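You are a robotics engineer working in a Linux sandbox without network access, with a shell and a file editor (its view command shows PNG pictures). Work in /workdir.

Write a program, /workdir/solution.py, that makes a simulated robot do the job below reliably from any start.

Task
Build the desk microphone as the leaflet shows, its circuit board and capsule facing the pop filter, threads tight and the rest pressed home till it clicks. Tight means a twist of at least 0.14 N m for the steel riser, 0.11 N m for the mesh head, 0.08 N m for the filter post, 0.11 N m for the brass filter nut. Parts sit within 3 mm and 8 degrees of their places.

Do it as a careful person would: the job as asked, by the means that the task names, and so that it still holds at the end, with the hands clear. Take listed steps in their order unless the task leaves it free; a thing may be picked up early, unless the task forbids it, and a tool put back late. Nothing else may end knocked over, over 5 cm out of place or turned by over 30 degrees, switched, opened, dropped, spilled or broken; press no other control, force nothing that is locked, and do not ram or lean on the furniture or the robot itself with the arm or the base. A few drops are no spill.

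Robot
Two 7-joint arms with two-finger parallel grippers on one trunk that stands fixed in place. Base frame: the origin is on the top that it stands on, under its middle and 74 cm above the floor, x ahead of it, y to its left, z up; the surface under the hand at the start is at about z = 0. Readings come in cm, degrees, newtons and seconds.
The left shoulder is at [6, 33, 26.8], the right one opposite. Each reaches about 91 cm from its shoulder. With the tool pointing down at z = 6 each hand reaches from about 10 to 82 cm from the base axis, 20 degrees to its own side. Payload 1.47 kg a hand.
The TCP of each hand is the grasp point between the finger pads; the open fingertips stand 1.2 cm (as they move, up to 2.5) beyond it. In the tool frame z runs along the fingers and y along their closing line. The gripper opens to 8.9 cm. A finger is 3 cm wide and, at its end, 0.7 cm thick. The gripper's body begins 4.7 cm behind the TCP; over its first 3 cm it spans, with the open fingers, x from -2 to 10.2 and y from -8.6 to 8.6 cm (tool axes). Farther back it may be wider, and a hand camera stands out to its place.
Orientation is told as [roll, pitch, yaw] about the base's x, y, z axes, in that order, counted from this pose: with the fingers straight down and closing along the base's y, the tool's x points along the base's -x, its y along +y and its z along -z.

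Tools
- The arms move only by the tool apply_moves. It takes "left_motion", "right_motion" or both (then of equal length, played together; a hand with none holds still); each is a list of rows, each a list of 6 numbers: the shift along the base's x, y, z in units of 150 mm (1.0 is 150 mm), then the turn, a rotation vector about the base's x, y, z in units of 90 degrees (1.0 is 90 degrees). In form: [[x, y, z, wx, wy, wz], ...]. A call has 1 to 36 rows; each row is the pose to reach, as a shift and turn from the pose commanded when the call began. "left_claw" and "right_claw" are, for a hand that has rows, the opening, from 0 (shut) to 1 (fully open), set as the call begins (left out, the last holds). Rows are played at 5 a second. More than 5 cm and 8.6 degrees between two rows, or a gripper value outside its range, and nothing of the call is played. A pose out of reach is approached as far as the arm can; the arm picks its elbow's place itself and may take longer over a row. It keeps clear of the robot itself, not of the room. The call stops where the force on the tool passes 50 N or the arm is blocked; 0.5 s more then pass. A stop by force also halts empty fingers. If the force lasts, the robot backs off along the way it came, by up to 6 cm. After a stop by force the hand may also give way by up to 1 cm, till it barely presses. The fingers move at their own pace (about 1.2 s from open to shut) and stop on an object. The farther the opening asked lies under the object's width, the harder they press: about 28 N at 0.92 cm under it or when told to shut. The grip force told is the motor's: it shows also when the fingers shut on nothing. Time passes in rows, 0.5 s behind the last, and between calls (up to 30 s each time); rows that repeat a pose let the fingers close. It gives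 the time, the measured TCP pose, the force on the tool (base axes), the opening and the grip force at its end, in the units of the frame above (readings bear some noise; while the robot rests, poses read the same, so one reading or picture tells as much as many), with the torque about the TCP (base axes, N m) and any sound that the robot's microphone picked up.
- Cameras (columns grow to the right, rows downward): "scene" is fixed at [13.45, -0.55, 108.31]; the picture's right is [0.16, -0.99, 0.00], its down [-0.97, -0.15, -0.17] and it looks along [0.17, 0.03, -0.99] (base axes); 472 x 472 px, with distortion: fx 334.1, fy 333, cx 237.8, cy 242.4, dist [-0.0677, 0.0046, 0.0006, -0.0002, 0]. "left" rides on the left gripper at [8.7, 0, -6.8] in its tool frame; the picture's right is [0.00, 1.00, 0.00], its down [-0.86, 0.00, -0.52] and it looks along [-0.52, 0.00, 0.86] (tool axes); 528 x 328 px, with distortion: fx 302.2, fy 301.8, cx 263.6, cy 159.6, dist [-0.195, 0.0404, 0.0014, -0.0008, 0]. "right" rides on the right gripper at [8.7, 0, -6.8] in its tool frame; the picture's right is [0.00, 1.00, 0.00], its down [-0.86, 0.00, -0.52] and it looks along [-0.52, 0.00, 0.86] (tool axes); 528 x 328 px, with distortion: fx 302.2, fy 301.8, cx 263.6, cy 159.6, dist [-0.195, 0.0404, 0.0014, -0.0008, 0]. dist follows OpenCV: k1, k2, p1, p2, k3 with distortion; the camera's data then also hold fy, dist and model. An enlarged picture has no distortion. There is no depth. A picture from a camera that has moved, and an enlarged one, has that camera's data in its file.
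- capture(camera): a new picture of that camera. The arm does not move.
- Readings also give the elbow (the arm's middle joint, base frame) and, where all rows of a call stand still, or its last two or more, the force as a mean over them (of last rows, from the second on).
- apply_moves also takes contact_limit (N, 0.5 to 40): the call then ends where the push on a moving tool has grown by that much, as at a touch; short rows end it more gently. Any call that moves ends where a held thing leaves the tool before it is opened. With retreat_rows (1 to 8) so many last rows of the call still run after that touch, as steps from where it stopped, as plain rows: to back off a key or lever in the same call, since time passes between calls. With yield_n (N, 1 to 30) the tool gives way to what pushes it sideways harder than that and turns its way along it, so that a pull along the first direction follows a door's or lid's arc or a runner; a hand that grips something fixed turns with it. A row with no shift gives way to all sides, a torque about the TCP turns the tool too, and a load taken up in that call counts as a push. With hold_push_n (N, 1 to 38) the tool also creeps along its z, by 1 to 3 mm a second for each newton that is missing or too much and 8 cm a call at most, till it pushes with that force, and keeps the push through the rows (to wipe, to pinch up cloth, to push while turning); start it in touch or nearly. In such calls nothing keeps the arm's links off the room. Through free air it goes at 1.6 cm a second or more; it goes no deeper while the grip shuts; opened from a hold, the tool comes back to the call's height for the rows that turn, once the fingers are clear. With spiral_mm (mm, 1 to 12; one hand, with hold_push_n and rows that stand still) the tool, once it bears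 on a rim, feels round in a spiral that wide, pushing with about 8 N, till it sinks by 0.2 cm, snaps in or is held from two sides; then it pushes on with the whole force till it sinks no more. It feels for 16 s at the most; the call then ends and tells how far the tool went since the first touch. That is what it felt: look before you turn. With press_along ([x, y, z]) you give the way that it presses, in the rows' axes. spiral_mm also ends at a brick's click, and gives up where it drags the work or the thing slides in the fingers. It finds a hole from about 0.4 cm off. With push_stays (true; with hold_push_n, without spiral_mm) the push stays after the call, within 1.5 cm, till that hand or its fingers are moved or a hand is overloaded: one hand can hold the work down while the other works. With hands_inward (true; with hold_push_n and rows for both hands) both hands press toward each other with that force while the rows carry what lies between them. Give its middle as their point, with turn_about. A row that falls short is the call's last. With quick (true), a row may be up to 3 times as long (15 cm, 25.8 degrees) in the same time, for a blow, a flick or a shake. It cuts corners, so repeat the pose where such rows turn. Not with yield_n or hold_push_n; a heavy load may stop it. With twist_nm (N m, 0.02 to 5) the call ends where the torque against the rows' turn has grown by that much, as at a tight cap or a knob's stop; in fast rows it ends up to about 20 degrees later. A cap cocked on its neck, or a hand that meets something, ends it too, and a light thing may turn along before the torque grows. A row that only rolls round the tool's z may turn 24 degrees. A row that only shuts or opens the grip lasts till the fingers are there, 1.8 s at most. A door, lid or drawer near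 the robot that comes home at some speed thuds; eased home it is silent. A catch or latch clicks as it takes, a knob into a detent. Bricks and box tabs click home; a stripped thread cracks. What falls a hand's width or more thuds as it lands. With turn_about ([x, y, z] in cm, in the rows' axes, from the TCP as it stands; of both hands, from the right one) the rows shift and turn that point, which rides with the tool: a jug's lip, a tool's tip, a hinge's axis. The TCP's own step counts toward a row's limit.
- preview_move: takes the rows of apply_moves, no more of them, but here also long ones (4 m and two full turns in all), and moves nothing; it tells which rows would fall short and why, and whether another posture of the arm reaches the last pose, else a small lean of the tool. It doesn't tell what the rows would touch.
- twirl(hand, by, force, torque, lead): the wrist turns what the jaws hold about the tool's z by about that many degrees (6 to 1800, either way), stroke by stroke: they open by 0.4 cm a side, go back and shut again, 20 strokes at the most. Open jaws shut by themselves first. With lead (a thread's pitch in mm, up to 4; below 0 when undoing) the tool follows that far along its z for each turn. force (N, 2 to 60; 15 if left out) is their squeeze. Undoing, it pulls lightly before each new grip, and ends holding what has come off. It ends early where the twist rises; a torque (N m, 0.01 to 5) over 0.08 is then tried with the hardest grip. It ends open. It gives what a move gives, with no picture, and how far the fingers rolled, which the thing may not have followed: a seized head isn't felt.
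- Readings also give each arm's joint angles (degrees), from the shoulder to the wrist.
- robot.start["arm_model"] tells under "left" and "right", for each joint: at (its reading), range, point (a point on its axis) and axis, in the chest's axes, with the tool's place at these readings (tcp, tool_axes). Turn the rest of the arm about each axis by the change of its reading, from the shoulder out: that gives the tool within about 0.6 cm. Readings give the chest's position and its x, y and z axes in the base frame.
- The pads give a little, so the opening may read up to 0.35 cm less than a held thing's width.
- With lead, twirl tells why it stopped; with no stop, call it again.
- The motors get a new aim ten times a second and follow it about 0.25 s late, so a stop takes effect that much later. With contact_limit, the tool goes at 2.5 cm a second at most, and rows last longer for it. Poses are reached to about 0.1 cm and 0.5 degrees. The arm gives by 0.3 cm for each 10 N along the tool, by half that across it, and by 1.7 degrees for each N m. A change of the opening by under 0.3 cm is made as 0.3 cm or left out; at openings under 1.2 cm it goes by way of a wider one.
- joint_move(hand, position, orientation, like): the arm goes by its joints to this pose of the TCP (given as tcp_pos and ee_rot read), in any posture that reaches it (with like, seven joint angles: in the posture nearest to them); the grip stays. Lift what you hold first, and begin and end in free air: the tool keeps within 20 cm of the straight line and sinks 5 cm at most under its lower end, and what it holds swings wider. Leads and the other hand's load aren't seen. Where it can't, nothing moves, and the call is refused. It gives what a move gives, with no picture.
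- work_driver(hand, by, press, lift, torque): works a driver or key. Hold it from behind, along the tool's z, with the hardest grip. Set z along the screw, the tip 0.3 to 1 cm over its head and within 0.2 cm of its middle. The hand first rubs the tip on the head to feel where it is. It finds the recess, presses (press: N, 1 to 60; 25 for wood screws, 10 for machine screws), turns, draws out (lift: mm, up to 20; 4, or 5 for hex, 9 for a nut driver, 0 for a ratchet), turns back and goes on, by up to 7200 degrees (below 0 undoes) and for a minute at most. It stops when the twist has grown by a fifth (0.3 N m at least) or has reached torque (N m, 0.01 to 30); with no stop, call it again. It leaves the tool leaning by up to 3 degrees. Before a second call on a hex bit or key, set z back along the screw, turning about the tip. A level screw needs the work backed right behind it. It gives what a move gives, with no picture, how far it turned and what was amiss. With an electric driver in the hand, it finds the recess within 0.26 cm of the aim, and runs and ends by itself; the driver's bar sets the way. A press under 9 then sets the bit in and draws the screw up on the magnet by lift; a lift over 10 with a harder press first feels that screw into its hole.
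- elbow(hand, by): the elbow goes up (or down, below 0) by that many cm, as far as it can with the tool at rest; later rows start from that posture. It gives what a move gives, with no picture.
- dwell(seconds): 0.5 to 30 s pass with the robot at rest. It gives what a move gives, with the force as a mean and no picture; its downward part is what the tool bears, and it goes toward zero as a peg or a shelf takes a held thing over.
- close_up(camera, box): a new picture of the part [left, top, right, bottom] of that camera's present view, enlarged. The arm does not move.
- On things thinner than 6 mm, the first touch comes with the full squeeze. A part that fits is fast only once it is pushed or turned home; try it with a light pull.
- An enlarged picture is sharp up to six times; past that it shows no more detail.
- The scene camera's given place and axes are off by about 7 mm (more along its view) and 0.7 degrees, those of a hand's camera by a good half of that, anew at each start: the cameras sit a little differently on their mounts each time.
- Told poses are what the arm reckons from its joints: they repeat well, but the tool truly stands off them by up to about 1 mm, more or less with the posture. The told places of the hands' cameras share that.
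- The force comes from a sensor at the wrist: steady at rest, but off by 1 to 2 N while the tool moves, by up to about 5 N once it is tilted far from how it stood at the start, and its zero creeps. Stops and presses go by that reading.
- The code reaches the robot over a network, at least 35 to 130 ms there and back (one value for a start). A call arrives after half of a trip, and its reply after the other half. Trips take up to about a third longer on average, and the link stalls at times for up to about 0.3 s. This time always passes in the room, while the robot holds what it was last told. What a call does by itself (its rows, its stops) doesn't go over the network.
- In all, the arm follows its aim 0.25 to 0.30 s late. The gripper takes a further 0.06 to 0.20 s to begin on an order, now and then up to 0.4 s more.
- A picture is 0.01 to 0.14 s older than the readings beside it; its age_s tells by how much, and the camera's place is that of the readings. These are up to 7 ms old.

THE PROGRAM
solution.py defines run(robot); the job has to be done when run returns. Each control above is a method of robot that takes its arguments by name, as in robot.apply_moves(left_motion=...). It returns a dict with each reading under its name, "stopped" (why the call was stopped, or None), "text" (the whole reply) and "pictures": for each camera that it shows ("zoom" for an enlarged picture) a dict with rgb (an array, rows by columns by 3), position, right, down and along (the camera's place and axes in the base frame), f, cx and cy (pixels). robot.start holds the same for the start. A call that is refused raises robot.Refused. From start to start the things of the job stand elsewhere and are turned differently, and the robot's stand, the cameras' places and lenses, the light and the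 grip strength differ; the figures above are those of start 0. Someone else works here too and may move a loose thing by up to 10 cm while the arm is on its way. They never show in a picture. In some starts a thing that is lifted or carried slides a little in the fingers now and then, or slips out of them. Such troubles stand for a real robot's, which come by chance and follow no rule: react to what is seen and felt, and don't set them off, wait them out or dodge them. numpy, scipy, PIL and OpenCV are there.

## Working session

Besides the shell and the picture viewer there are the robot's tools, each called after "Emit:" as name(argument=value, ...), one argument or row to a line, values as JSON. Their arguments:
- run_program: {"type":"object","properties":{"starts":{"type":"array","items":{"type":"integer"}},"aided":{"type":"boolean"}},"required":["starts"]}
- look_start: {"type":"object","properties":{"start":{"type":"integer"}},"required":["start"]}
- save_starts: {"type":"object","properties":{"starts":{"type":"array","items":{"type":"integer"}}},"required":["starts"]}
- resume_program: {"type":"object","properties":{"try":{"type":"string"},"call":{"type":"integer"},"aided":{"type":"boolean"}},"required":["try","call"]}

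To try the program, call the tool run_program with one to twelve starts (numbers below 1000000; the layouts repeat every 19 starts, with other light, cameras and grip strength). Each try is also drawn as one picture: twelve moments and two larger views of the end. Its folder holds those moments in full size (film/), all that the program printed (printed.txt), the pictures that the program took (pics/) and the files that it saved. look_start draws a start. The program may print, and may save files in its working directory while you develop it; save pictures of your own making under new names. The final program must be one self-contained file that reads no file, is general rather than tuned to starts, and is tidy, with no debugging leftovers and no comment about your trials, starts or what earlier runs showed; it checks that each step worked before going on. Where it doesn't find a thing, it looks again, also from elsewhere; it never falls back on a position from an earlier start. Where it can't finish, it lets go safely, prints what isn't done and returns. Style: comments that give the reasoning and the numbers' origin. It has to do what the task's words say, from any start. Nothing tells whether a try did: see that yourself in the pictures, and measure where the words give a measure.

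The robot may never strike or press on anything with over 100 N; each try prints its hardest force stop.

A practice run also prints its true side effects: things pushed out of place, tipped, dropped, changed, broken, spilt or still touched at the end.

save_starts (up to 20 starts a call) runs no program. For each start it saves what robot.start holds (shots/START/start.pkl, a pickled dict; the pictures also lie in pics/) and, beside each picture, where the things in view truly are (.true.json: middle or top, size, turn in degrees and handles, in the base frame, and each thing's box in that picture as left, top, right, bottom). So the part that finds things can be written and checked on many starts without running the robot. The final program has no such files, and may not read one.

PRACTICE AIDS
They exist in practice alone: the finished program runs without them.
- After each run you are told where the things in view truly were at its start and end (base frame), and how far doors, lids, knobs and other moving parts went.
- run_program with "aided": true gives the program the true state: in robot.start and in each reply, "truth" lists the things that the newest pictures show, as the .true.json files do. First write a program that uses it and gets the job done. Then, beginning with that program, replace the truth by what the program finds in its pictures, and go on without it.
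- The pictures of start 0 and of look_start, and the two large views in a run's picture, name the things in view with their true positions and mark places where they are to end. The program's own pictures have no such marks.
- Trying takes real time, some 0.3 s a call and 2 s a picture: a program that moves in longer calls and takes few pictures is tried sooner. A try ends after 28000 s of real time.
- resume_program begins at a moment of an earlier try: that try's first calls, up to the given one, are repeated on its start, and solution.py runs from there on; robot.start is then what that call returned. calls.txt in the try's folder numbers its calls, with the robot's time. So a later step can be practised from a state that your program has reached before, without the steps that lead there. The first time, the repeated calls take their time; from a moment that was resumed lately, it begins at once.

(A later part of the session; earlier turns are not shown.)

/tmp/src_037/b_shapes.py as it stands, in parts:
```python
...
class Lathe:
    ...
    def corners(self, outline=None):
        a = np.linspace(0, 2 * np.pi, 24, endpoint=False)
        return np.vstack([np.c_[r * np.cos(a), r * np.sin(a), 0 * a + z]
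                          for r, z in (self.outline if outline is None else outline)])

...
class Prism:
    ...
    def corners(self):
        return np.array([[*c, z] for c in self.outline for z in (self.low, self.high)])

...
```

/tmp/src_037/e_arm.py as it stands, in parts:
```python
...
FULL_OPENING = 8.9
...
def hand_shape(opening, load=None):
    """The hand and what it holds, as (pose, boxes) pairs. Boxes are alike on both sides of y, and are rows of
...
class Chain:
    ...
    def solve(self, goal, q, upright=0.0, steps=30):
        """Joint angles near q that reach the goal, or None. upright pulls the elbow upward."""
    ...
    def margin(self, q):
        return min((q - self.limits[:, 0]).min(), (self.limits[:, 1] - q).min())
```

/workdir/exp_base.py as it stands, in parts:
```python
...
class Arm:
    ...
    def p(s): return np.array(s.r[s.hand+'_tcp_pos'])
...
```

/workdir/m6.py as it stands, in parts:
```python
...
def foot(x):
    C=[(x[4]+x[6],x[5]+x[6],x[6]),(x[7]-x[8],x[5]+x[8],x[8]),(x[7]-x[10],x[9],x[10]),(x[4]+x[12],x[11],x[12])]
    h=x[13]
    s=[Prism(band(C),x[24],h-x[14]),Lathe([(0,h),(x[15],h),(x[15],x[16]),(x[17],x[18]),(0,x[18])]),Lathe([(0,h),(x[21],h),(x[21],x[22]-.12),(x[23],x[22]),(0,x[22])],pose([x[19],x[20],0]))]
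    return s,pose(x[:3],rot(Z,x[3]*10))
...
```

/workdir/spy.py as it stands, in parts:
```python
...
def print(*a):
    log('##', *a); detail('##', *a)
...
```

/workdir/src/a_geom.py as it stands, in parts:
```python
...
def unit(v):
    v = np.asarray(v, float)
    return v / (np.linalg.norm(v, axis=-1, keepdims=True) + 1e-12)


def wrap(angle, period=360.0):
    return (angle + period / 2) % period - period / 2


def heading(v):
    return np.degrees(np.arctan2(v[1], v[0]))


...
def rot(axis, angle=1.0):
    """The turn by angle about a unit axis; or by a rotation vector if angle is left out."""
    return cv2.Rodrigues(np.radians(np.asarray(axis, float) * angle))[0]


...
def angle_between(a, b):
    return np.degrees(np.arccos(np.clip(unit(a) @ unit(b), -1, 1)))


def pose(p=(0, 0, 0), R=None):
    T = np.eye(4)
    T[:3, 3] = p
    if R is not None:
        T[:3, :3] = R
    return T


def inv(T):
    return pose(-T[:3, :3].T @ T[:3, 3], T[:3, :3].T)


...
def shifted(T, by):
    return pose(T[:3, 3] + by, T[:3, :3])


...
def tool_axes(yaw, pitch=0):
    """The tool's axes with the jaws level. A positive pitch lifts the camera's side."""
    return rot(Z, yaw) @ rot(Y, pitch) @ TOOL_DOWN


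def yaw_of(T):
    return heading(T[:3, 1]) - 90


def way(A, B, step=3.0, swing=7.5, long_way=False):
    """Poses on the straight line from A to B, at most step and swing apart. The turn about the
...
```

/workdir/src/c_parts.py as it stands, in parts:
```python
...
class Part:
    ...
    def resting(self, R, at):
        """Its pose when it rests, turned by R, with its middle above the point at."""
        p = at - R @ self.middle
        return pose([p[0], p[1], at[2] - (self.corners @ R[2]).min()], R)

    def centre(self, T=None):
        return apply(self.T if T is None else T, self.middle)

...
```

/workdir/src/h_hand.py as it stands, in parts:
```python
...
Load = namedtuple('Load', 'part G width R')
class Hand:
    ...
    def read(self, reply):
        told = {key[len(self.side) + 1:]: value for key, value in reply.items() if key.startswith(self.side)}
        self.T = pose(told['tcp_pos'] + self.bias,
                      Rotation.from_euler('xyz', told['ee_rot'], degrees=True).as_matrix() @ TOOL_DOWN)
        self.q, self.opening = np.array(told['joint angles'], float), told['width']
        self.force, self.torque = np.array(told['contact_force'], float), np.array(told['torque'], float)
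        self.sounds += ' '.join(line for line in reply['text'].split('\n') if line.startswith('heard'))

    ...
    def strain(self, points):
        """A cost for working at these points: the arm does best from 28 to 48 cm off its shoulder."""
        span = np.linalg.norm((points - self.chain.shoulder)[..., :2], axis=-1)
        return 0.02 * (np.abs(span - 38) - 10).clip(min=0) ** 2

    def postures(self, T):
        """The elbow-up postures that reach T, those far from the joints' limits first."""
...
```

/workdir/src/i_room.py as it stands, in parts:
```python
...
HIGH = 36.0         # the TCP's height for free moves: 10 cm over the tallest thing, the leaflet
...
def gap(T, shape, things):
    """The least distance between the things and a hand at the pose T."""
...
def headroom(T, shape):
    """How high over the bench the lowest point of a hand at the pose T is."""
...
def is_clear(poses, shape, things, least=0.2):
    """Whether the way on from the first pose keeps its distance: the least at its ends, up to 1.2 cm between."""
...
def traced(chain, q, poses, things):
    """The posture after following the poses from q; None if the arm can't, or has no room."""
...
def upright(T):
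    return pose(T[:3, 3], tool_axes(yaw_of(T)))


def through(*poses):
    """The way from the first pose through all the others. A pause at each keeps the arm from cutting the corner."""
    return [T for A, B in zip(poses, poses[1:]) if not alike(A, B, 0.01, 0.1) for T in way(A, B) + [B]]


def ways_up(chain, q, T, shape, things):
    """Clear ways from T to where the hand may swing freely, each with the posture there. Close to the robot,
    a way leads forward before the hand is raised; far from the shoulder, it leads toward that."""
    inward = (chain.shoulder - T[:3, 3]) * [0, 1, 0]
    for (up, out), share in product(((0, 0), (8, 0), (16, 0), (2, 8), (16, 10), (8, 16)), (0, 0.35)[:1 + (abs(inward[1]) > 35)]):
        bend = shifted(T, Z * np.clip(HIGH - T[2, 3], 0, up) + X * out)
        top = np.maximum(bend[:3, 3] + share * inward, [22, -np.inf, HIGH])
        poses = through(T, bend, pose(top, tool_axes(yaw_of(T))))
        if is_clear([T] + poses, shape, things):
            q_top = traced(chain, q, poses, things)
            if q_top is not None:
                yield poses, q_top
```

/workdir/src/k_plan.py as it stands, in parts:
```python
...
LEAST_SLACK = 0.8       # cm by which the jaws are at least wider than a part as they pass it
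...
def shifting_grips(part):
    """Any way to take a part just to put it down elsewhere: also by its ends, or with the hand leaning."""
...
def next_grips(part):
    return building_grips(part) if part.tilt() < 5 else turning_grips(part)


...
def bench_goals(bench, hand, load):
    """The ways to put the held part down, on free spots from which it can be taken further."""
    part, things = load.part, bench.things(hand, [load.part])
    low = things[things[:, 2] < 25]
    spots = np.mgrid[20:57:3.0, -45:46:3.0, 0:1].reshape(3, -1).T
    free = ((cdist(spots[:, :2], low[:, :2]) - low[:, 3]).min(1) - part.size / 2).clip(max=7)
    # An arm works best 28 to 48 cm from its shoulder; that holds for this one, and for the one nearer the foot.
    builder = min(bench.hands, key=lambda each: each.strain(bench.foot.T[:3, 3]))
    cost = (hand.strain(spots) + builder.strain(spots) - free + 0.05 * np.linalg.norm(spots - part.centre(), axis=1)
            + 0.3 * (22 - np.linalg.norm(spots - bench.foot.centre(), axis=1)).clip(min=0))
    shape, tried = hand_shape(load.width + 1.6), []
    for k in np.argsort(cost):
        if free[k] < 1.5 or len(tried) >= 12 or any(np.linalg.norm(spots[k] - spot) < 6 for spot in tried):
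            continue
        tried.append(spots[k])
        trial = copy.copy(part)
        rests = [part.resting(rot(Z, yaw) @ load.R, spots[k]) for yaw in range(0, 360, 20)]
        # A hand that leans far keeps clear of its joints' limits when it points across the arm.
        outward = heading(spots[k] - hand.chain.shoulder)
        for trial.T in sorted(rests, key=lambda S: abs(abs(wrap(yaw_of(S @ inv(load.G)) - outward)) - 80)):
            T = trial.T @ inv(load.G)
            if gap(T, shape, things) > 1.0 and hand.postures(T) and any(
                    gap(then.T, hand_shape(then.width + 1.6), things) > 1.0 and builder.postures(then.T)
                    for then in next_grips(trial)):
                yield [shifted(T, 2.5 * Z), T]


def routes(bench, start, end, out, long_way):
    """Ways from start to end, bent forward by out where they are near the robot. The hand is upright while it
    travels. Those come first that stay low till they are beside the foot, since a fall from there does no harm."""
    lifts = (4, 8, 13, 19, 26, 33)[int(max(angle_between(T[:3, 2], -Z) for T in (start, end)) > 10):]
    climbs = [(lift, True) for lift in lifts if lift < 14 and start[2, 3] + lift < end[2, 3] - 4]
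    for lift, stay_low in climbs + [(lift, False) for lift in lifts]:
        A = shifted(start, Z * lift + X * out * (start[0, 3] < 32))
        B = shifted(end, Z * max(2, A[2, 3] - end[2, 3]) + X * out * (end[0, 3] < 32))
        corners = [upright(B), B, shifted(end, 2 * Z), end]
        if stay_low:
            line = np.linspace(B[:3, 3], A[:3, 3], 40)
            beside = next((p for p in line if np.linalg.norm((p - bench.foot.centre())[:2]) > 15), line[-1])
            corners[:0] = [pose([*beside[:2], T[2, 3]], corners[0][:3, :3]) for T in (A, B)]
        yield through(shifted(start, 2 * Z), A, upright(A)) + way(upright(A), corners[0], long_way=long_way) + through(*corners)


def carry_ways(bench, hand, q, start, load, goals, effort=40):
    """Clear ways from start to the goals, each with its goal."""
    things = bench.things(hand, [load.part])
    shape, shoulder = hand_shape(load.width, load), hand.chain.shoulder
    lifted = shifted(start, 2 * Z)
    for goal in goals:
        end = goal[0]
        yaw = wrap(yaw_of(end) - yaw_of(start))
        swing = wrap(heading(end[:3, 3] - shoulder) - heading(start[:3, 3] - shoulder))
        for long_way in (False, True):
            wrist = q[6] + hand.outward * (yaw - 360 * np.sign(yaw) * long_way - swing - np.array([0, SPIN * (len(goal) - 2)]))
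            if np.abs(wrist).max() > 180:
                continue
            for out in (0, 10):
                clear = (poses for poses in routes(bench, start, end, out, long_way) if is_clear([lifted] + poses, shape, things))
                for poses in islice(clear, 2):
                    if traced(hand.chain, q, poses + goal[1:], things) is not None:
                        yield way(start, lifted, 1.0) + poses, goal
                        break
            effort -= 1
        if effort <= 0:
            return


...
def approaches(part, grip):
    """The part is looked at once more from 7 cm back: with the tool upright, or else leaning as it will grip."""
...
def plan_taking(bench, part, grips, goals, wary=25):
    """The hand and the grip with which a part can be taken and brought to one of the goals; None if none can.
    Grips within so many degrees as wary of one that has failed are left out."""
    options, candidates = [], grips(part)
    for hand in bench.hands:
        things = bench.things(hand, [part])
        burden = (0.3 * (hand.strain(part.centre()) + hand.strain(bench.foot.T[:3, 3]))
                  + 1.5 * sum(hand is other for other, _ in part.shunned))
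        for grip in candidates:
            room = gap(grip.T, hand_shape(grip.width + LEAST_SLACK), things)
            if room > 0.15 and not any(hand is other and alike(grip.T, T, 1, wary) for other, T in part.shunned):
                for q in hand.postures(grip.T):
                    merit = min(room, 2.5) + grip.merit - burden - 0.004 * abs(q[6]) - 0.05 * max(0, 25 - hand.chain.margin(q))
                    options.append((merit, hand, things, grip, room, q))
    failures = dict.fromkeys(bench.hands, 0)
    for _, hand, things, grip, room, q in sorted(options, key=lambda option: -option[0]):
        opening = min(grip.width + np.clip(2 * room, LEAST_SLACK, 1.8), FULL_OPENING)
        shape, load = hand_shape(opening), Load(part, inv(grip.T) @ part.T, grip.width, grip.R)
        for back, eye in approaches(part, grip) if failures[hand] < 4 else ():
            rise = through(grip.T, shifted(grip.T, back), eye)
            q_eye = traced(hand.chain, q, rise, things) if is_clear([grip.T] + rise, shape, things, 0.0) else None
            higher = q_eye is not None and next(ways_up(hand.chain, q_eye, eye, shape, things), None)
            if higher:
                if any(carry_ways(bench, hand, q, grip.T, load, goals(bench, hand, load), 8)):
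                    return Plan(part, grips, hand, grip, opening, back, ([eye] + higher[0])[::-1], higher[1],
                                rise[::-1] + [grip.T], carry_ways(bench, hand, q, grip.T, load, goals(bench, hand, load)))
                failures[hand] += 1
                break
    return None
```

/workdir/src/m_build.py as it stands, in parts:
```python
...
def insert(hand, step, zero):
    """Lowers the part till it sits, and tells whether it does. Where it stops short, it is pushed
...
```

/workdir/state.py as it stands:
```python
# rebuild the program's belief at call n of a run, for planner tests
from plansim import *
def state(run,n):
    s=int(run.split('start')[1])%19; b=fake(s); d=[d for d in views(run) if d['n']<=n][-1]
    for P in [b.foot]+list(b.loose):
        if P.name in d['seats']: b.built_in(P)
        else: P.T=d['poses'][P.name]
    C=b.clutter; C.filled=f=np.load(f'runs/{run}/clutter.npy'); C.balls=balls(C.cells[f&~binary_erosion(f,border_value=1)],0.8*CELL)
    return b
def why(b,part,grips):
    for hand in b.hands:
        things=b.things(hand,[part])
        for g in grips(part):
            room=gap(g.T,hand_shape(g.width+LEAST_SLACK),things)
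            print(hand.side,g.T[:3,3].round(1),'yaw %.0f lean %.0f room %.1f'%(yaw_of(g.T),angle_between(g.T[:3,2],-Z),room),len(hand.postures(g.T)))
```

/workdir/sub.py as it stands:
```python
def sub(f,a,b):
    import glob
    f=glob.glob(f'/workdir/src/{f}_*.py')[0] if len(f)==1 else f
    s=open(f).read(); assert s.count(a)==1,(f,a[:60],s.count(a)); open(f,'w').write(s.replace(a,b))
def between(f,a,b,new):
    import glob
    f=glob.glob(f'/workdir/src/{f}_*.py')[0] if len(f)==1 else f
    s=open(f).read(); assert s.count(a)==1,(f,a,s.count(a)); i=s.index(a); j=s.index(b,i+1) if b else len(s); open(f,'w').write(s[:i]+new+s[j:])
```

```bash
cd /workdir && cat > /tmp/tr.py <<'E'
from state import *
def trace(bench,part,grips,goals,limit=14):
    options=[]; rooms=[]
    for hand in bench.hands:
        things = bench.things(hand, [part])
        burden = (0.3 * (hand.strain(part.centre()) + hand.strain(bench.foot.T[:3, 3])))
        for grip in grips(part):
            room = gap(grip.T, hand_shape(grip.width + LEAST_SLACK), things)
            rooms.append((round(float(room),1),hand.side[0],round(wrap(yaw_of(grip.T))),round(angle_between(grip.T[:3,2],-Z)),len(hand.postures(grip.T))))
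            if room > 0.15:
                for q in hand.postures(grip.T):
                    merit = min(room, 2.5) + grip.merit - burden - 0.004 * abs(q[6]) - 0.05 * max(0, 25 - hand.chain.margin(q))
                    options.append((merit, hand, things, grip, room, q))
    print(len(options),'options', sorted(rooms,reverse=True)[:24])
    for _, hand, things, grip, room, q in sorted(options, key=lambda option: -option[0])[:limit]:
        opening = min(grip.width + np.clip(2 * room, LEAST_SLACK, 1.8), FULL_OPENING)
        shape, load = hand_shape(opening), Load(part, inv(grip.T) @ part.T, grip.width, grip.R)
        msg=[]
        for back, eye in approaches(part, grip):
            rise = through(grip.T, shifted(grip.T, back), eye)
            c=is_clear([grip.T] + rise, shape, things, 0.0)
            q_eye = traced(hand.chain, q, rise, things) if c else None
            higher = q_eye is not None and next(ways_up(hand.chain, q_eye, eye, shape, things), None)
            m='blocked' if not c else 'untraced' if q_eye is None else 'noup' if not higher else 'ok'
            if higher:
                gl=list(islice(goals(bench,hand,load),30))
                m+=' goals %d carry %s'%(len(gl),any(carry_ways(bench, hand, q, grip.T, load, iter(gl), 8)))
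            msg.append(m)
        print(hand.side,'yaw %.0f lean %.0f room %.1f'%(yaw_of(grip.T),angle_between(grip.T[:3,2],-Z),room),q.round(),msg)
E
cp /tmp/tr.py tr.py; cat > /tmp/t.py <<'E'
from tr import *
b=state('039_start18',675)
part=[p for p in b.loose if p.name=='filter'][0]
print(part.T.round(2), part.centre())
trace(b,part,next_grips,seat_goals)
trace(b,part,shifting_grips,bench_goals)
E
OMP_NUM_THREADS=1 timeout 300 python3 -c "import sys; sys.path.insert(0,'.'); exec(open('/tmp/t.py').read())"; grep -n -i "filter" runs/039_start18/log.txt | head -20 | cut -c1-200; cat src/c_parts.py
```

```text
[[  0.56   0.83   0.     7.88]
 [ -0.83   0.56  -0.   -42.38]
 [ -0.     0.     1.    -0.  ]
 [  0.     0.     0.     1.  ]] [  4.629 -44.586   3.853]
0 options [(0.3, 'r', -146, 0, 0), (-2.0, 'l', -146, 0, 0)]
2 options [(3.8, 'r', 34, 35, 1), (3.8, 'l', 34, 35, 0), (3.2, 'r', 34, 20, 0), (3.2, 'l', 34, 20, 0), (2.7, 'r', -146, 40, 1), (2.7, 'l', -146, 40, 0), (0.8, 'r', 34, 0, 0), (0.6, 'r', -146, 20, 0), (0.6, 'l', -146, 20, 0), (0.2, 'r', -146, 0, 0), (-1.9, 'l', 34, 0, 0), (-1.9, 'l', -146, 0, 0), (-2.2, 'r', 34, 20, 0), (-2.2, 'r', -146, 20, 0), (-2.5, 'r', -146, 35, 0), (-2.5, 'l', -146, 35, 1), (-2.7, 'r', 34, 40, 0), (-2.7, 'l', 34, 40, 1), (-3.6, 'l', 34, 20, 0), (-3.6, 'l', -146, 20, 0)]
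right yaw 34 lean 35 room 3.8 [-120.  -20.   -3.  170.   13.   63.   13.] ['untraced', 'ok goals 30 carry False', 'ok goals 30 carry False']
right yaw -146 lean 40 room 2.7 [-122.  -13.   -3.  167.   14.   65. -169.] ['untraced', 'ok goals 30 carry False', 'ok goals 30 carry False']
18:[72 133s]    identify [  4. -44.] filter 1.28 [ 0.03  0.11 -0.05] tilt 0.1/0 yaw 0.1
152:[676 1221s] ## Not done: there is no way to take the filter.
153:[679 1232s] FINAL riser [-0. -0. -0.] t0; mount [-0. -0.  0.] t0; frame [-0. -0.  0.] t0 y0; board [-0. -0.  0.] t0 y0; sleeve [ 0.  -0.1  0. ] t0; deck [-0. -0.  0.] t0; capsule [-0. -0.  0.] t0 
# ======================================================================================
# The kit. All sizes were measured in enlarged pictures of the parts. A part's z is its
# axis as built in, and its origin is the middle of its underside.
# ======================================================================================
POST_XY = (7.8, 5.62)       # the small stud, from the big one, in the foot's axes
FACING_X = rot(Y, 90)       # lays a disc's axis along x

SOLIDS = {
    'foot': [Prism(rounded([(-3.5, -2.8, 2.7), (7.5, -3.0, 2.5), (8.0, 5.5, 2.0), (-3.1, 2.8, 3.1)]),
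                   0.35, 1.4),
             Lathe([(0, 1.4), (0.5, 1.5), (0.5, 2.6), (0.4, 2.7), (0, 2.7)], unseen=(1, 2)),
             Lathe([(0, 1.4), (0.3, 1.5), (0.3, 2.32), (0.23, 2.4), (0, 2.4)], pose([*POST_XY, 0]),
                   unseen=(1, 2))],
    'riser': [Lathe([(0.6, 0), (1.1, 0), (1.1, 4), (0.6, 4), (0.6, 4.85), (0.45, 5), (0, 5), (0, 1.3),
                     (0.5, 1.3), (0.5, 0.1)], unseen=(8, 9))],
    'mount': [Lathe([(0, 0), (2.89, 0), (2.89, 1.48), (2.6, 1.48), (2.3, 1.0), (2.3, 2.49), (1.98, 2.49),
                     (1.98, 1.6), (0, 1.6)], unseen=(4,))],
    'frame': [Lathe([(0, 0), (1.8, 0), (1.95, 0.15), (1.95, 2), (1.7, 2), (1.7, 2.35), (1.57, 2.5), (0, 2.5)]),
              box((-0.4, 0.4), (1.1, 1.58), (2.5, 6.6)), box((-0.4, 0.4), (-1.58, -1.1), (2.5, 6.6))],
    'board': [box((-0.08, 0.08), (-1.3, 1.3), (0, 4)), box((-0.79, 0.79), (-0.79, 0.79), (0, 0.7)),
              box((-0.63, 0.63), (-0.55, 0.55), (0.7, 0.95)), box((-0.34, 0.34), (-0.59, 0.59), (2.35, 3.7))],
    'sleeve': [Lathe([(1.73, 0), (2.04, 0), (2.04, 5), (1.73, 5)])],
    'deck': [Lathe([(0, 0), (1.7, 0), (1.7, 0.4), (2, 0.4), (2, 0.7), (1.65, 0.7), (1.65, 1.83), (1.5, 2),
                    (0.3, 2), (0.3, 2.7), (0.22, 2.8), (0, 2.8)], unseen=(2, 8, 9))],
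    'capsule': [Lathe([(0.39, 0), (0.9, 0), (0.9, 0.91), (0, 0.91), (0, 0.8), (0.31, 0.8), (0.31, 0.1)],
                      unseen=(5, 6)),
                Lathe([(0, -0.46), (1.28, -0.46), (1.37, -0.37), (1.37, 0.37), (1.28, 0.46), (0, 0.46)],
                      pose([0, 0, 2.45], FACING_X))],
    'ring': [Lathe([(1.69, 0), (2.1, 0), (2.1, 0.6), (1.69, 0.6)])],
    'head': [Lathe([(1.72, 0), (2.03, 0), (2.03, 0.91), (2.03, 4.79), (1.93, 5.19), (1.34, 5.5), (0, 5.5),
                    (0, 5.1), (1.72, 4.9)], unseen=(8,))],
    'post': [Lathe([(0, 0), (1.38, 0), (1.38, 1.05), (0.65, 1.05), (0.65, 12.15), (0.25, 12.15), (0.25, 14.33),
                    (0.18, 14.4), (0, 14.4)], unseen=(6,))],
    'filter': [box((-1.09, 1.09), (-7.8, 1.1), (0, 1)),
               Lathe([(0, -0.05), (2.8, -0.05), (2.8, -0.3), (3.33, -0.3), (3.33, 0.3), (2.8, 0.3), (2.8, 0.05),
                      (0, 0.05)], pose([0, -5.62, 4.38], FACING_X)),
               Lathe([(0.3, 0.9), (0.31, 0.9), (0.31, 1)], unseen=(0, 1))],
    'nut': [Lathe([(0.27, 0), (0.8, 0), (0.8, 0.37), (1.04, 0.37), (1.04, 1.4), (0.27, 1.4)], unseen=(2,))],
}
ORDER = list(SOLIDS)        # as the leaflet's steps 1 to 13

# Parts that aren't round, with the turns about their own z in which they can lie.
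ROLLS = {'foot': (), 'frame': range(0, 180, 30), 'board': (0, 90), 'capsule': (0,), 'filter': (0, 180)}
PERIOD = {'frame': 180, 'board': 180, 'capsule': 180}       # these look the same after half a turn
SPIN = 10                                                   # round parts are tried in turns this far apart
EITHER_END = ('sleeve', 'ring')                             # plain tubes: either end may be up

# A coloured part's hue (see Colours), and the least share of its outline that shows it.
HUES = {'mount': ('red', 0.01), 'board': ('green', 0.15), 'sleeve': ('blue', 0.15), 'deck': ('orange', 0.2),
        'capsule': ('yellow', 0.03), 'ring': ('red', 0.12), 'nut': ('yellow', 0.1)}


class Part:
    """A part of the kit: its shape, the ways in which it can rest, and where it was last seen."""

    def __init__(self, name):
        self.name, self.solids = name, SOLIDS[name]
        self.T = None           # its pose; None while it is missing
        self.merit = 0.0        # how well a picture showed it there
        self.last_seen = 40 * X     # where to begin looking for it; None once it has been sought in vain
        self.shunned = []       # the (hand, pose) of grips on it that have failed
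        self.upsets = 0         # how often taking it was given up since something had moved
        self.corners = np.vstack([apply(s.place, s.corners()) for s in self.solids] + [np.zeros(3)])    # the foot has pads
        low, high = self.corners.min(0), self.corners.max(0)
        self.middle, self.size, self.height = (low + high) / 2, np.linalg.norm(high - low), high[2]
        grid = np.mgrid[tuple(slice(a + 0.01, b, 0.12) for a, b in zip(low, high))].reshape(3, -1).T
        filled = grid[np.any([s.contains(apply(inv(s.place), grid)) for s in self.solids], 0)]
        self.balance = filled.mean(0)
        self.points = np.vstack([apply(s.place, s.surface()) for s in self.solids] + [filled])
        # One of them in each 0.5 cm cube stands for it when the hand's room is checked.
        self.cloud = self.points[np.unique(np.floor(self.points / 0.5), axis=0, return_index=True)[1]]
        self.rests = [np.eye(3)] + [R for roll in ROLLS.get(name, (0,)) for R in self.rests_at(roll)]

    def rests_at(self, roll):
        """It can rest on each side of its convex outline that has its balance point above it."""
        turn = rot(Z, roll)
        hull = cv2.convexHull((self.corners @ turn.T)[:, ::2].astype(np.float32))[:, 0]
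        balance = (turn @ self.balance)[::2]
        for a, b in zip(hull, np.roll(hull, -1, 0)):
            along = unit(b - a)
            tilt = np.degrees(np.arctan2(along[1], along[0])) % 360
            rise = abs((balance - a) @ (along[::-1] * [1, -1]))
            # It has to stand a tip of 4 degrees; of 10 if it is upside down, where it could fall any way.
            steady = min((balance - a) @ along, (b - balance) @ along) > (0.07 if tilt < 179 else 0.17) * rise
            if steady and 5 < tilt < (170 if self.name in EITHER_END else 180.5) and (tilt < 179 or roll == 0):
                yield rot(Y, tilt) @ turn

    def resting(self, R, at):
        """Its pose when it rests, turned by R, with its middle above the point at."""
        p = at - R @ self.middle
        return pose([p[0], p[1], at[2] - (self.corners @ R[2]).min()], R)

    def centre(self, T=None):
        return apply(self.T if T is None else T, self.middle)

    def tilt(self):
        return angle_between(self.T[:3, 2], Z)

    def spins(self):
        """The turns about its own axis that leave it as it was."""
        step = PERIOD.get(self.name, 360 if self.name in ROLLS else SPIN)
        return [pose(R=rot(Z, angle)) for angle in range(0, 360, step)]

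    def lose(self, near=None):
        self.last_seen, self.T = self.centre() if near is None else near, None
```

View /workdir/runs/039_start18/film.png

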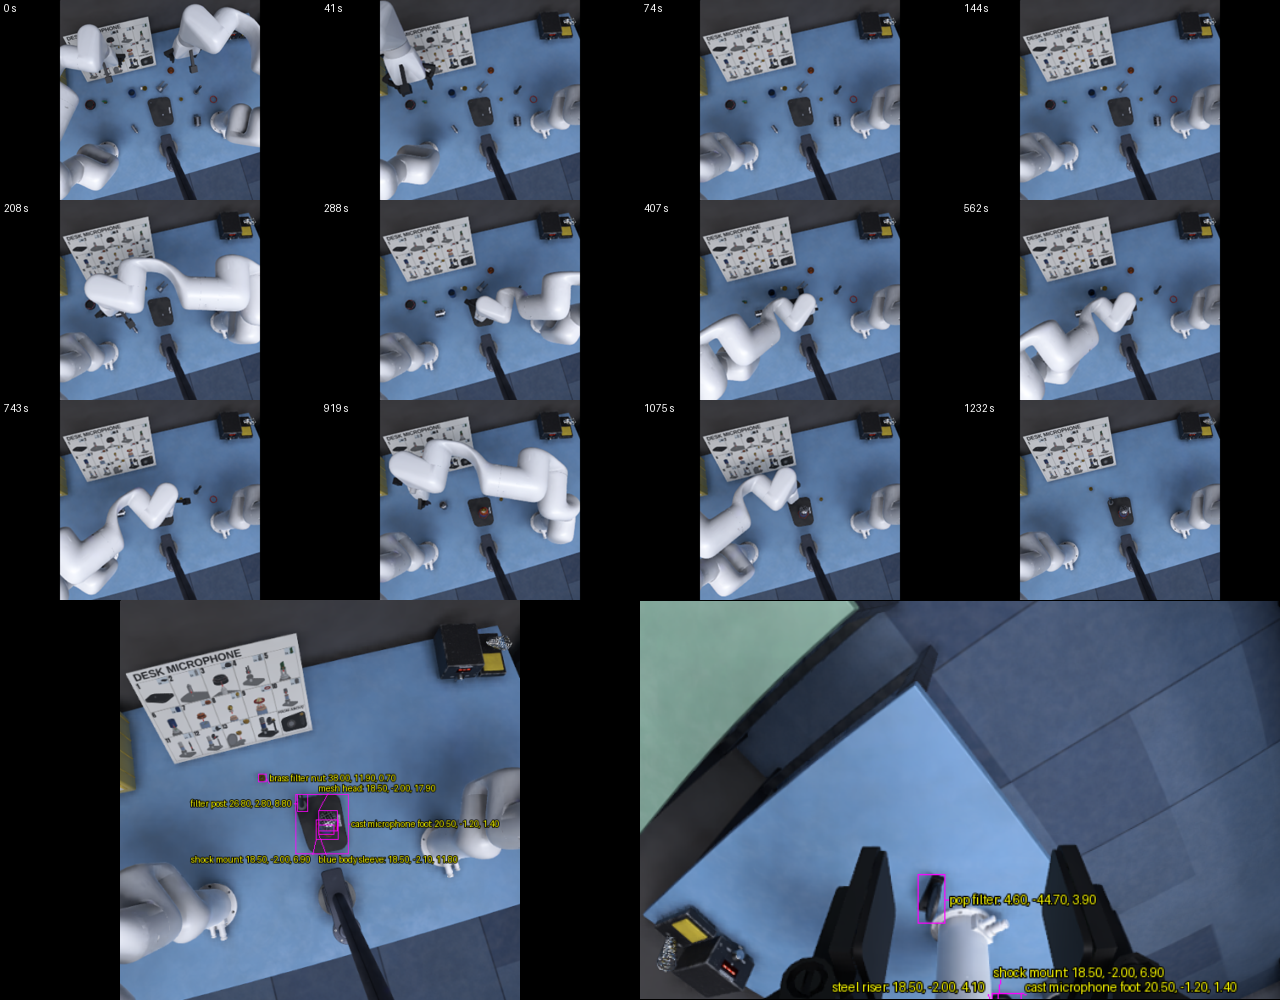

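```bash
cd /workdir && cat src/a_geom.py | sed -n 60,112p && cat sub.py
```

```text
def apply(T, points):
    return np.asarray(points, float) @ T[:3, :3].T + T[:3, 3]


def shifted(T, by):
    return pose(T[:3, 3] + by, T[:3, :3])


def at_height(T, z):
    return pose([*T[:2, 3], z], T[:3, :3])


def turned(T, R, about):
    """The pose T after the turn R about a point."""
    return pose(about + R @ (T[:3, 3] - about), R @ T[:3, :3])


def tool_axes(yaw, pitch=0):
    """The tool's axes with the jaws level. A positive pitch lifts the camera's side."""
    return rot(Z, yaw) @ rot(Y, pitch) @ TOOL_DOWN


def yaw_of(T):
    return heading(T[:3, 1]) - 90


def way(A, B, step=3.0, swing=7.5, long_way=False):
    """Poses on the straight line from A to B, at most step and swing apart. The turn about the
    vertical is kept apart from the rest, so that level jaws stay level; it may go the long way round."""
    yaw = wrap(yaw_of(B) - yaw_of(A))
    yaw -= 360 * np.sign(yaw) * long_way
    rest, shift = rotvec((rot(Z, yaw) @ A[:3, :3]).T @ B[:3, :3]), B[:3, 3] - A[:3, 3]
    count = int(np.ceil(max(np.linalg.norm(shift) / step, (abs(yaw) + np.linalg.norm(rest)) / swing) - 1e-3))
    return [pose(A[:3, 3] + shift * s, rot(Z, yaw * s) @ A[:3, :3] @ rot(rest * s))
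            for s in np.arange(1, count + 1) / max(count, 1)]


def apart(A, B):
    """The shift and the turn between two poses."""
    return np.linalg.norm(A[:3, 3] - B[:3, 3]), np.linalg.norm(rotvec(A[:3, :3] @ B[:3, :3].T))


def alike(A, B, shift, turn):
    return all(np.less(apart(A, B), (shift, turn)))


def align(a, b):
    """The smallest turn that takes direction a to direction b."""
    return rot(unit(np.cross(a, b)), angle_between(a, b))


def sub(f,a,b):
    import glob
    f=glob.glob(f'/workdir/src/{f}_*.py')[0] if len(f)==1 else f
    s=open(f).read(); assert s.count(a)==1,(f,a[:60],s.count(a)); open(f,'w').write(s.replace(a,b))
def between(f,a,b,new):
    import glob
    f=glob.glob(f'/workdir/src/{f}_*.py')[0] if len(f)==1 else f
    s=open(f).read(); assert s.count(a)==1,(f,a,s.count(a)); i=s.index(a); j=s.index(b,i+1) if b else len(s); open(f,'w').write(s[:i]+new+s[j:])
```

```bash
cd /workdir && cp -r src /tmp/src_039 && python3 - <<'E'
from sub import *
between('i','def ways_up(',None,'''def roomward(chain, T):
    """The level direction from T toward more room: off the arm's own column, off the robot, or off the leaflet."""
    off = (T[:3, 3] - chain.shoulder) * [1, 1, 0]
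    return unit(off) if np.linalg.norm(off) < 20 else X * (int(T[0, 3] < 32) - int(T[0, 3] > 44))


def round_column(chain, poses):
    """The way through the poses, bent so that it stays 24 cm off the arm's own shoulder, if its ends do."""
    spans = [np.linalg.norm((T[:3, 3] - chain.shoulder)[:2]) for T in poses]
    least = min(24, spans[0], spans[-1])
    bent = [shifted(T, (T[:3, 3] - chain.shoulder) * [1, 1, 0] * max(0, least / span - 1)) for T, span in zip(poses, spans)]
    return [T for A, B in zip(bent, bent[1:]) for T in way(A, B)]


def ways_up(chain, q, T, shape, things):
    """Clear ways from T to where the hand may swing freely, each with the posture there. In a tight place,
    a way leads out of that before the hand is raised; far from the shoulder, it leads toward that."""
    inward = (chain.shoulder - T[:3, 3]) * [0, 1, 0]
    for (up, out), share in product(((0, 0), (8, 0), (16, 0), (2, 8), (16, 10), (8, 16)), (0, 0.35)[:1 + (abs(inward[1]) > 35)]):
        bend = shifted(T, Z * np.clip(HIGH - T[2, 3], 0, up) + out * roomward(chain, T))
        top = np.maximum(bend[:3, 3] + share * inward, [22, -np.inf, HIGH])
        poses = through(T, bend, pose(top, tool_axes(yaw_of(T))))
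        if is_clear([T] + poses, shape, things):
            q_top = traced(chain, q, poses, things)
            if q_top is not None:
                yield poses, q_top


''')
sub('k','''def routes(bench, start, end, out, long_way):
    """Ways from start to end, bent forward by out where they are near the robot. The hand is upright while it''','''def routes(bench, chain, start, end, out, long_way):
    """Ways from start to end, bent aside by out where those are in tight places. The hand is upright while it''')
sub('k','''        A = shifted(start, Z * lift + X * out * (start[0, 3] < 32))
        B = shifted(end, Z * max(2, A[2, 3] - end[2, 3]) + X * out * (end[0, 3] < 32))''','''        A = shifted(start, Z * lift + out * roomward(chain, start))
        B = shifted(end, Z * max(2, A[2, 3] - end[2, 3]) + out * roomward(chain, end))''')
sub('k','''        yield through(shifted(start, 2 * Z), A, upright(A)) + way(upright(A), corners[0], long_way=long_way) + through(*corners)''',
'''        travel = round_column(chain, [upright(A)] + way(upright(A), corners[0], long_way=long_way))
        yield through(shifted(start, 2 * Z), A, upright(A)) + travel + through(*corners)''')
sub('k','''            for out in (0, 10):
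                clear = (poses for poses in routes(bench, start, end, out, long_way) if is_clear([lifted] + poses, shape, things))
                for poses in islice(clear, 2):''','''            for out in (0, 10):
                ways = routes(bench, hand.chain, start, end, out, long_way)
                for poses in islice((poses for poses in ways if is_clear([lifted] + poses, shape, things)), 2):''')
E
cat > /tmp/t.py <<'E'
from tr import *
b=state('039_start18',675)
part=[p for p in b.loose if p.name=='filter'][0]
trace(b,part,shifting_grips,bench_goals)
b=state('039_start2',425)
part=[p for p in b.loose if p.name=='deck'][0]
trace(b,part,shifting_grips,bench_goals,4)
E
OMP_NUM_THREADS=1 timeout 300 python3 -c "import sys; sys.path.insert(0,'.'); exec(open('/tmp/t.py').read())" | cut -c1-200
```

```text
2 options [(3.8, 'r', 34, 35, 1), (3.8, 'l', 34, 35, 0), (3.2, 'r', 34, 20, 0), (3.2, 'l', 34, 20, 0), (2.7, 'r', -146, 40, 1), (2.7, 'l', -146, 40, 0), (0.8, 'r', 34, 0, 0), (0.6, 'r', -146, 20, 0), 
right yaw 34 lean 35 room 3.8 [-120.  -20.   -3.  170.   13.   63.   13.] ['untraced', 'ok goals 30 carry False', 'ok goals 30 carry False']
right yaw -146 lean 40 room 2.7 [-122.  -13.   -3.  167.   14.   65. -169.] ['untraced', 'ok goals 30 carry False', 'ok goals 30 carry False']
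48 options [(2.1, 'r', 70, 20, 1), (2.1, 'l', 70, 20, 1), (1.9, 'r', 60, 35, 1), (1.9, 'r', 60, 20, 1), (1.9, 'r', -120, 40, 1), (1.9, 'l', 60, 35, 1), (1.9, 'l', 60, 20, 1), (1.9, 'l', -120, 40, 1), 
right yaw 70 lean 20 room 2.1 [ 24.  24.   4. 126.  39.  19. 102.] ['ok goals 30 carry True', 'ok goals 30 carry True', 'ok goals 30 carry True']
right yaw 60 lean 20 room 1.9 [ 23.  24.   7. 128.  35.  13. 115.] ['ok goals 30 carry True', 'ok goals 30 carry True', 'ok goals 30 carry True']
right yaw 80 lean 20 room 1.7 [ 24.  25.   2. 123.  39.  25.  91.] ['ok goals 30 carry True', 'ok goals 30 carry True', 'ok goals 30 carry True']
left yaw 70 lean 20 room 2.1 [ 47.  49.  -0.  78. -20.  64. -53.] ['ok goals 30 carry True', 'ok goals 30 carry True', 'ok goals 30 carry True']
```

```bash
cd /workdir && cat > /tmp/t2.py <<'E'
from state import *
b=state('039_start18',675)
part=[p for p in b.loose if p.name=='filter'][0]
hand=b.hands[1]
things=b.things(hand,[part])
grip=max(shifting_grips(part),key=lambda g:gap(g.T,hand_shape(g.width+.8),things))
print(grip.T.round(2),grip.width, hand.chain.limits.tolist())
load=Load(part, inv(grip.T) @ part.T, grip.width, grip.R); q=hand.postures(grip.T)[0]
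shape=hand_shape(load.width,load)
def tr2(chain,q,poses):
    for i,T in enumerate(poses[::2]):
        before,q=q,chain.solve(T,q)
        if q is None: return 'nosol',i*2,T[:3,3].round()
        if chain.margin(q)<3: return 'margin',i*2,T[:3,3].round(),q.round()
        if np.abs(q-before).max()>45: return 'jump',i*2
    return 'ok'
for goal in islice(bench_goals(b,hand,load),8):
    end=goal[0]; start=grip.T; shoulder=hand.chain.shoulder
    yaw = wrap(yaw_of(end) - yaw_of(start)); swing = wrap(heading(end[:3, 3] - shoulder) - heading(start[:3, 3] - shoulder))
    print('goal',goal[0][:3,3].round(1),round(yaw_of(goal[0])),'wrist',[round(q[6] + hand.outward * (yaw - 360 * np.sign(yaw) * lw - swing)) for lw in (0,1)])
    for poses in islice(routes(b,hand.chain,grip.T,goal[0],10,False),2):
        P=[shifted(grip.T,2*Z)]+poses
        g=[(round(gap(T,shape,things),1)) for T in P]; hr=[round(headroom(T,shape),1) for T in P]
        print('  ',is_clear(P,shape,things),len(P),min(g),int(np.argmin(g)),P[int(np.argmin(g))][:3,3].round(),min(hr),tr2(hand.chain,q,poses+goal[1:]),traced(hand.chain,q,poses+goal[1:],things) is not None)
E
OMP_NUM_THREADS=1 timeout 300 python3 -c "import sys; sys.path.insert(0,'.'); exec(open('/tmp/t2.py').read())" | cut -c1-220
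```

```text
[[ -0.68  -0.56   0.47   3.43]
 [ -0.46   0.83   0.32 -45.4 ]
 [ -0.57   0.    -0.82   5.57]
 [  0.     0.     0.     1.  ]] 0.6037581147960146 [[-175.0, 175.0], [-116.0, 118.0], [-175.0, 175.0], [-3.0, 181.0], [-175.0, 175.0], [-95.0, 178.0], [-175.0, 175.0]]
goal [27.6 18.1  8.1] -6 wrist [222, -138]
   False 66 -1.0 44 [27. -3. 14.] 2.0 ('margin', 44, array([29., -0., 14.]), array([-44., -90.,  71., 133.,  77., 103., 178.])) False
   False 68 -0.2 47 [30.  2. 19.] 2.0 ('margin', 46, array([30.,  2., 19.]), array([ -59., -103.,   57.,  122.,   84.,  125.,  178.])) False
goal [30.  17.   8.1] -226 wrist [79, 439]
   False 64 -0.2 42 [29. -4. 14.] 2.0 ok False
   False 66 0.2 44 [30. -1. 19.] 2.0 ok False
goal [30.4 17.9  8.1] -186 wrist [39, 399]
   False 65 -0.9 56 [40. 18. 14.] 2.0 ok False
   False 67 -0.2 45 [31. -0. 19.] 2.0 ok False
goal [27.6 17.6  8.1] 14 wrist [202, -158]
   False 65 -0.9 44 [29. -1. 14.] 2.0 ('margin', 48, array([35., 12., 14.]), array([-62., -84.,  78., 102.,  81., 100., 178.])) False
   False 67 -0.2 46 [30.  2. 19.] 2.0 ('margin', 48, array([34., 10., 19.]), array([-66., -96.,  61., 105.,  88., 119., 174.])) False
goal [29.6 16.7  8.1] -246 wrist [99, 459]
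   False 64 -0.1 42 [29. -4. 14.] 2.0 ok False
   False 66 0.6 43 [29. -4. 19.] 2.0 ok False
goal [27.8 17.2  8.1] 34 wrist [181, 181]
   False 65 -0.3 45 [30.  2. 14.] 2.0 ok False
   False 67 -0.2 47 [31.  4. 19.] 2.0 ('margin', 60, array([32., 17., 13.]), array([ -39., -117.,   73.,  125.,  111.,   84.,  170.])) False
goal [30.4 18.4  8.1] -166 wrist [19, 379]
   False 66 -0.8 57 [40. 18. 14.] 2.0 ('nosol', 56, array([40., 18., 14.])) False
   False 68 -0.2 46 [31. -0. 19.] 2.0 ('nosol', 56, array([40., 18., 19.])) False
goal [28.4 19.3  8.1] -66 wrist [282, -78]
   False 66 -1.0 42 [25. -7. 14.] 2.0 ('margin', 36, array([ 22., -17.,  14.]), array([ -30., -101.,   60.,  163.,   64.,  109.,  178.])) False
   False 68 -0.2 46 [29.  1. 19.] 2.0 ('margin', 38, array([ 21., -16.,  19.]), array([ -49., -115.,   46.,  154.,   59.,  131.,  171.])) False
```

```bash
cd /workdir && python3 - <<'E'
from sub import *
between('k','''    # An arm works best 28 to 48 cm from its shoulder; that holds for this one''','def routes(','''    # The spot should suit this arm, and the one that is to take the part on to the foot.
    onward = np.array([each.strain(spots) + each.strain(bench.foot.T[:3, 3]) for each in bench.hands])
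    cost = (hand.strain(spots) + onward.min(0) - free + 0.05 * np.linalg.norm(spots - part.centre(), axis=1)
            + 0.3 * (22 - np.linalg.norm(spots - bench.foot.centre(), axis=1)).clip(min=0))
    shape, tried = hand_shape(load.width + 1.6), []

    def suits(rest, builder):
        T, trial = rest @ inv(load.G), copy.copy(part)
        trial.T = rest
        return gap(T, shape, things) > 1.0 and hand.postures(T) and any(
            gap(then.T, hand_shape(then.width + 1.6), things) > 1.0 and builder.postures(then.T) for then in next_grips(trial))

    for k in np.argsort(cost):
        if free[k] < 1.5 or len(tried) >= 12 or any(np.linalg.norm(spots[k] - spot) < 6 for spot in tried):
            continue
        tried.append(spots[k])
        # A hand that leans far keeps clear of its joints' limits when it points across the arm.
        outward = heading(spots[k] - hand.chain.shoulder)
        rests = sorted((part.resting(rot(Z, yaw) @ load.R, spots[k]) for yaw in range(0, 360, 20)),
                       key=lambda rest: abs(abs(wrap(yaw_of(rest @ inv(load.G)) - outward)) - 80))
        for rest in islice((rest for rest in rests if suits(rest, bench.hands[onward[:, k].argmin()])), 6):
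            yield [shifted(rest, 2.5 * Z) @ inv(load.G), rest @ inv(load.G)]


''')
sub('k','load, goals(bench, hand, load), 8)):','load, goals(bench, hand, load), 14)):')
E
OMP_NUM_THREADS=1 timeout 300 python3 -c "import sys; sys.path.insert(0,'.'); exec(open('/tmp/t2.py').read())" | cut -c1-220 | head -14;  OMP_NUM_THREADS=1 timeout 300 python3 -c "import sys; sys.path.insert(0,'.'); exec(open('/tmp/t.py').read())" | cut -c1-200
```

```text
[[ -0.68  -0.56   0.47   3.43]
 [ -0.46   0.83   0.32 -45.4 ]
 [ -0.57   0.    -0.82   5.57]
 [  0.     0.     0.     1.  ]] 0.6037581147960146 [[-175.0, 175.0], [-116.0, 118.0], [-175.0, 175.0], [-3.0, 181.0], [-175.0, 175.0], [-95.0, 178.0], [-175.0, 175.0]]
goal [ 31.2 -46.2   8.1] 54 wrist [67, 427]
   True 43 1.4 0 [  3. -45.   8.] 2.0 ok True
   True 45 1.4 0 [  3. -45.   8.] 2.0 ok True
goal [ 32.4 -43.6   8.1] -106 wrist [233, -127]
   True 42 1.4 0 [  3. -45.   8.] 2.0 ('margin', 26, array([ 28., -45.,  14.]), array([-96., -79.,  60., 161.,  58.,  89., 184.])) False
   True 44 1.4 0 [  3. -45.   8.] 2.0 ('margin', 28, array([ 29., -45.,  19.]), array([-109.,  -92.,   54.,  152.,   58.,  108.,  186.])) False
goal [ 31.9 -43.6   8.1] -86 wrist [213, -147]
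   True 41 1.4 0 [  3. -45.   8.] 2.0 ('margin', 24, array([ 37., -45.,  14.]), array([-101.,  -68.,   70.,  147.,   62.,   82.,  181.])) False
   True 43 1.4 0 [  3. -45.   8.] 2.0 ('margin', 26, array([ 39., -44.,  19.]), array([-111.,  -82.,   63.,  137.,   65.,  102.,  186.])) False
goal [ 31.6 -46.4   8.1] 74 wrist [47, 407]
2 options [(3.8, 'r', 34, 35, 1), (3.8, 'l', 34, 35, 0), (3.2, 'r', 34, 20, 0), (3.2, 'l', 34, 20, 0), (2.7, 'r', -146, 40, 1), (2.7, 'l', -146, 40, 0), (0.8, 'r', 34, 0, 0), (0.6, 'r', -146, 20, 0), 
right yaw 34 lean 35 room 3.8 [-120.  -20.   -3.  170.   13.   63.   13.] ['untraced', 'ok goals 30 carry True', 'ok goals 30 carry True']
right yaw -146 lean 40 room 2.7 [-122.  -13.   -3.  167.   14.   65. -169.] ['untraced', 'ok goals 30 carry True', 'ok goals 30 carry True']
48 options [(2.1, 'r', 70, 20, 1), (2.1, 'l', 70, 20, 1), (1.9, 'r', 60, 35, 1), (1.9, 'r', 60, 20, 1), (1.9, 'r', -120, 40, 1), (1.9, 'l', 60, 35, 1), (1.9, 'l', 60, 20, 1), (1.9, 'l', -120, 40, 1), 
right yaw 70 lean 20 room 2.1 [ 24.  24.   4. 126.  39.  19. 102.] ['ok goals 30 carry True', 'ok goals 30 carry True', 'ok goals 30 carry True']
right yaw 60 lean 20 room 1.9 [ 23.  24.   7. 128.  35.  13. 115.] ['ok goals 30 carry True', 'ok goals 30 carry True', 'ok goals 30 carry True']
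right yaw 80 lean 20 room 1.7 [ 24.  25.   2. 123.  39.  25.  91.] ['ok goals 30 carry True', 'ok goals 30 carry True', 'ok goals 30 carry True']
left yaw 70 lean 20 room 2.1 [ 47.  49.  -0.  78. -20.  64. -53.] ['ok goals 30 carry True', 'ok goals 30 carry True', 'ok goals 30 carry True']
```

```bash
cd /workdir && cat layouts.py; ls runs/*/clutter.npy | sed 's/runs\///; s/\/clutter.npy//' | awk -F_start '{a[$2]=$1} END {for (k in a) printf "%s:%s ", k, a[k]}'; echo; grep -n "FINAL" -A12 spy.py | head -40; cat spy.py | head -60
```

```text
import json,glob,numpy as np
def layout(s):
    T={}
    for f in sorted(glob.glob(f'/workdir/shots/{s}/pics/*.true.json')):
        for t in json.load(open(f))['things']: T[t['name'].split()[-1]]=t
    return T
0:039 1:039 2:039 3:037 4:037 5:039 6:039 7:039 8:036 9:039 10:037 11:037 12:039 13:039 14:039 15:039 16:037 17:037 18:039 
111:    log('FINAL', '; '.join(out))
112-_init = Bench.__init__
113-def init(self, robot):
114-    _init(self, robot); S.bench = self
115-Bench.__init__ = init
116-_run = run
117-def run(robot):
118-    t0 = time.time()
119-    try: _run(Spy(robot))
120-    except Exception: log('CRASH', traceback.format_exc()[-1500:])
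121-    try: final()
122-    except Exception: log(traceback.format_exc()[-500:])
123-    pickle.dump(S.views, open('views.pkl', 'wb'))


# ---------------- development only ----------------
import pickle, sys, time, traceback, os, builtins
np.set_printoptions(precision=2, suppress=True, linewidth=200)
class S: truth = {}; n = 0; t = 0; views = []; bench = None; stack = []; seen = {}
def log(*a):
    with open('log.txt', 'a') as f: builtins.print(f'[{S.n} {S.t:.0f}s]', *a, file=f)
def detail(*a):
    with open('detail.txt', 'a') as f: builtins.print(f'[{S.n} {S.t:.0f}s]', *a, file=f)
def print(*a):
    log('##', *a); detail('##', *a)
def _name(t):
    return t['name'].split()[-1]
class Spy:
    def __init__(self, robot):
        self.r, self.start, self.Refused = robot, robot.start, robot.Refused
    def __getattr__(self, name):
        f = getattr(self.r, name)
        def g(**k):
            S.n += 1
            try: r = f(**k)
            except self.Refused as e:
                detail(name, 'REFUSED', e); raise
            S.t = r.get('time_s', S.t)
            if r.get('truth'):
                S.truth = {_name(t): t for t in r['truth']}
                for n, t in S.truth.items():
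                    old = S.seen.get(n); S.seen[n] = t
                    busy = S.bench and (n == getattr(S, 'part', None) and any(x in S.stack for x in ('build_in', 'put_down')))
                    if old and 'centre' in t and not busy and np.linalg.norm(np.subtract(t['centre'], old['centre'])) > 0.35:
                        log('   MOVES', n, old['centre'], '->', t['centre'], 'tilt', t.get('tilt'), '/'.join(S.stack))
            if name in ('apply_moves', 'joint_move', 'dwell'):
                side = k.get('hand') or ('left' if 'left_motion' in k else 'right' if 'right_motion' in k else S.side); S.side = side
                opts = {a: (round(b, 2) if isinstance(b, float) else b) for a, b in k.items() if not a.endswith('motion') and a not in ('position', 'orientation', 'like', 'hand')}
                t = S.truth.get(getattr(S, 'part', None), {})
                heard = [l for l in r['text'].split('\n') if l.startswith('heard')]
                detail(S.stack[-1:] and S.stack[-1], name[0], side[0], len(k.get(side + '_motion', [])), opts, np.array(r[side + '_tcp_pos']), np.array(r[side + '_ee_rot']).round(1),
                       'F', np.array(r[side + '_contact_force']).round(1), 'tz', r[side + '_torque'][2], 'w', r[side + '_width'], '|', t.get('centre'), t.get('yaw'), t.get('tilt'), (r['stopped'] or '')[:70], *heard, *([f"pf {[(S.truth[n]['yaw'], S.truth[n]['tilt']) for n in ('post', 'filter') if n in S.truth]}"] if getattr(S, 'part', None) == 'nut' else []))
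                if heard and 'snap' not in heard[0]: log('   HEARD', *heard, '/'.join(S.stack))
                if r['stopped'] and not ({'contact_limit', 'twist_nm', 'spiral_mm'} & set(k)): log('   STOP', r['stopped'][:120], '/'.join(S.stack))
            if name == 'preview_move' and 'fall short' in r['text']: detail('preview', r['text'][-200:])
            return r
        return g
def err(part, T, R=None):
    t = S.truth.get(part.name)
    if t is None or T is None: return 'no truth'
    d = part.centre(T) - t['centre']
    if R is not None: d = d @ R
    s = f"{d} tilt {angle_between(T[:3, 2], Z):.1f}/{t.get('tilt', 0)}"
    if part.name in ROLLS and t.get('tilt', 0) < 20: s += f" yaw {wrap(heading(T[:3, 0]) - t['yaw'], PERIOD.get(part.name, 360)):.1f}"
    return s
def spy_on(owner, name, before=None, after=None):
    f = globals()[name] if owner is None else getattr(owner, name)
    def g(*a, **k):
        S.stack.append(name)
        try:
            pre = before(*a) if before else None
            r = f(*a, **k)
            if after: after(r, pre, *a)
```

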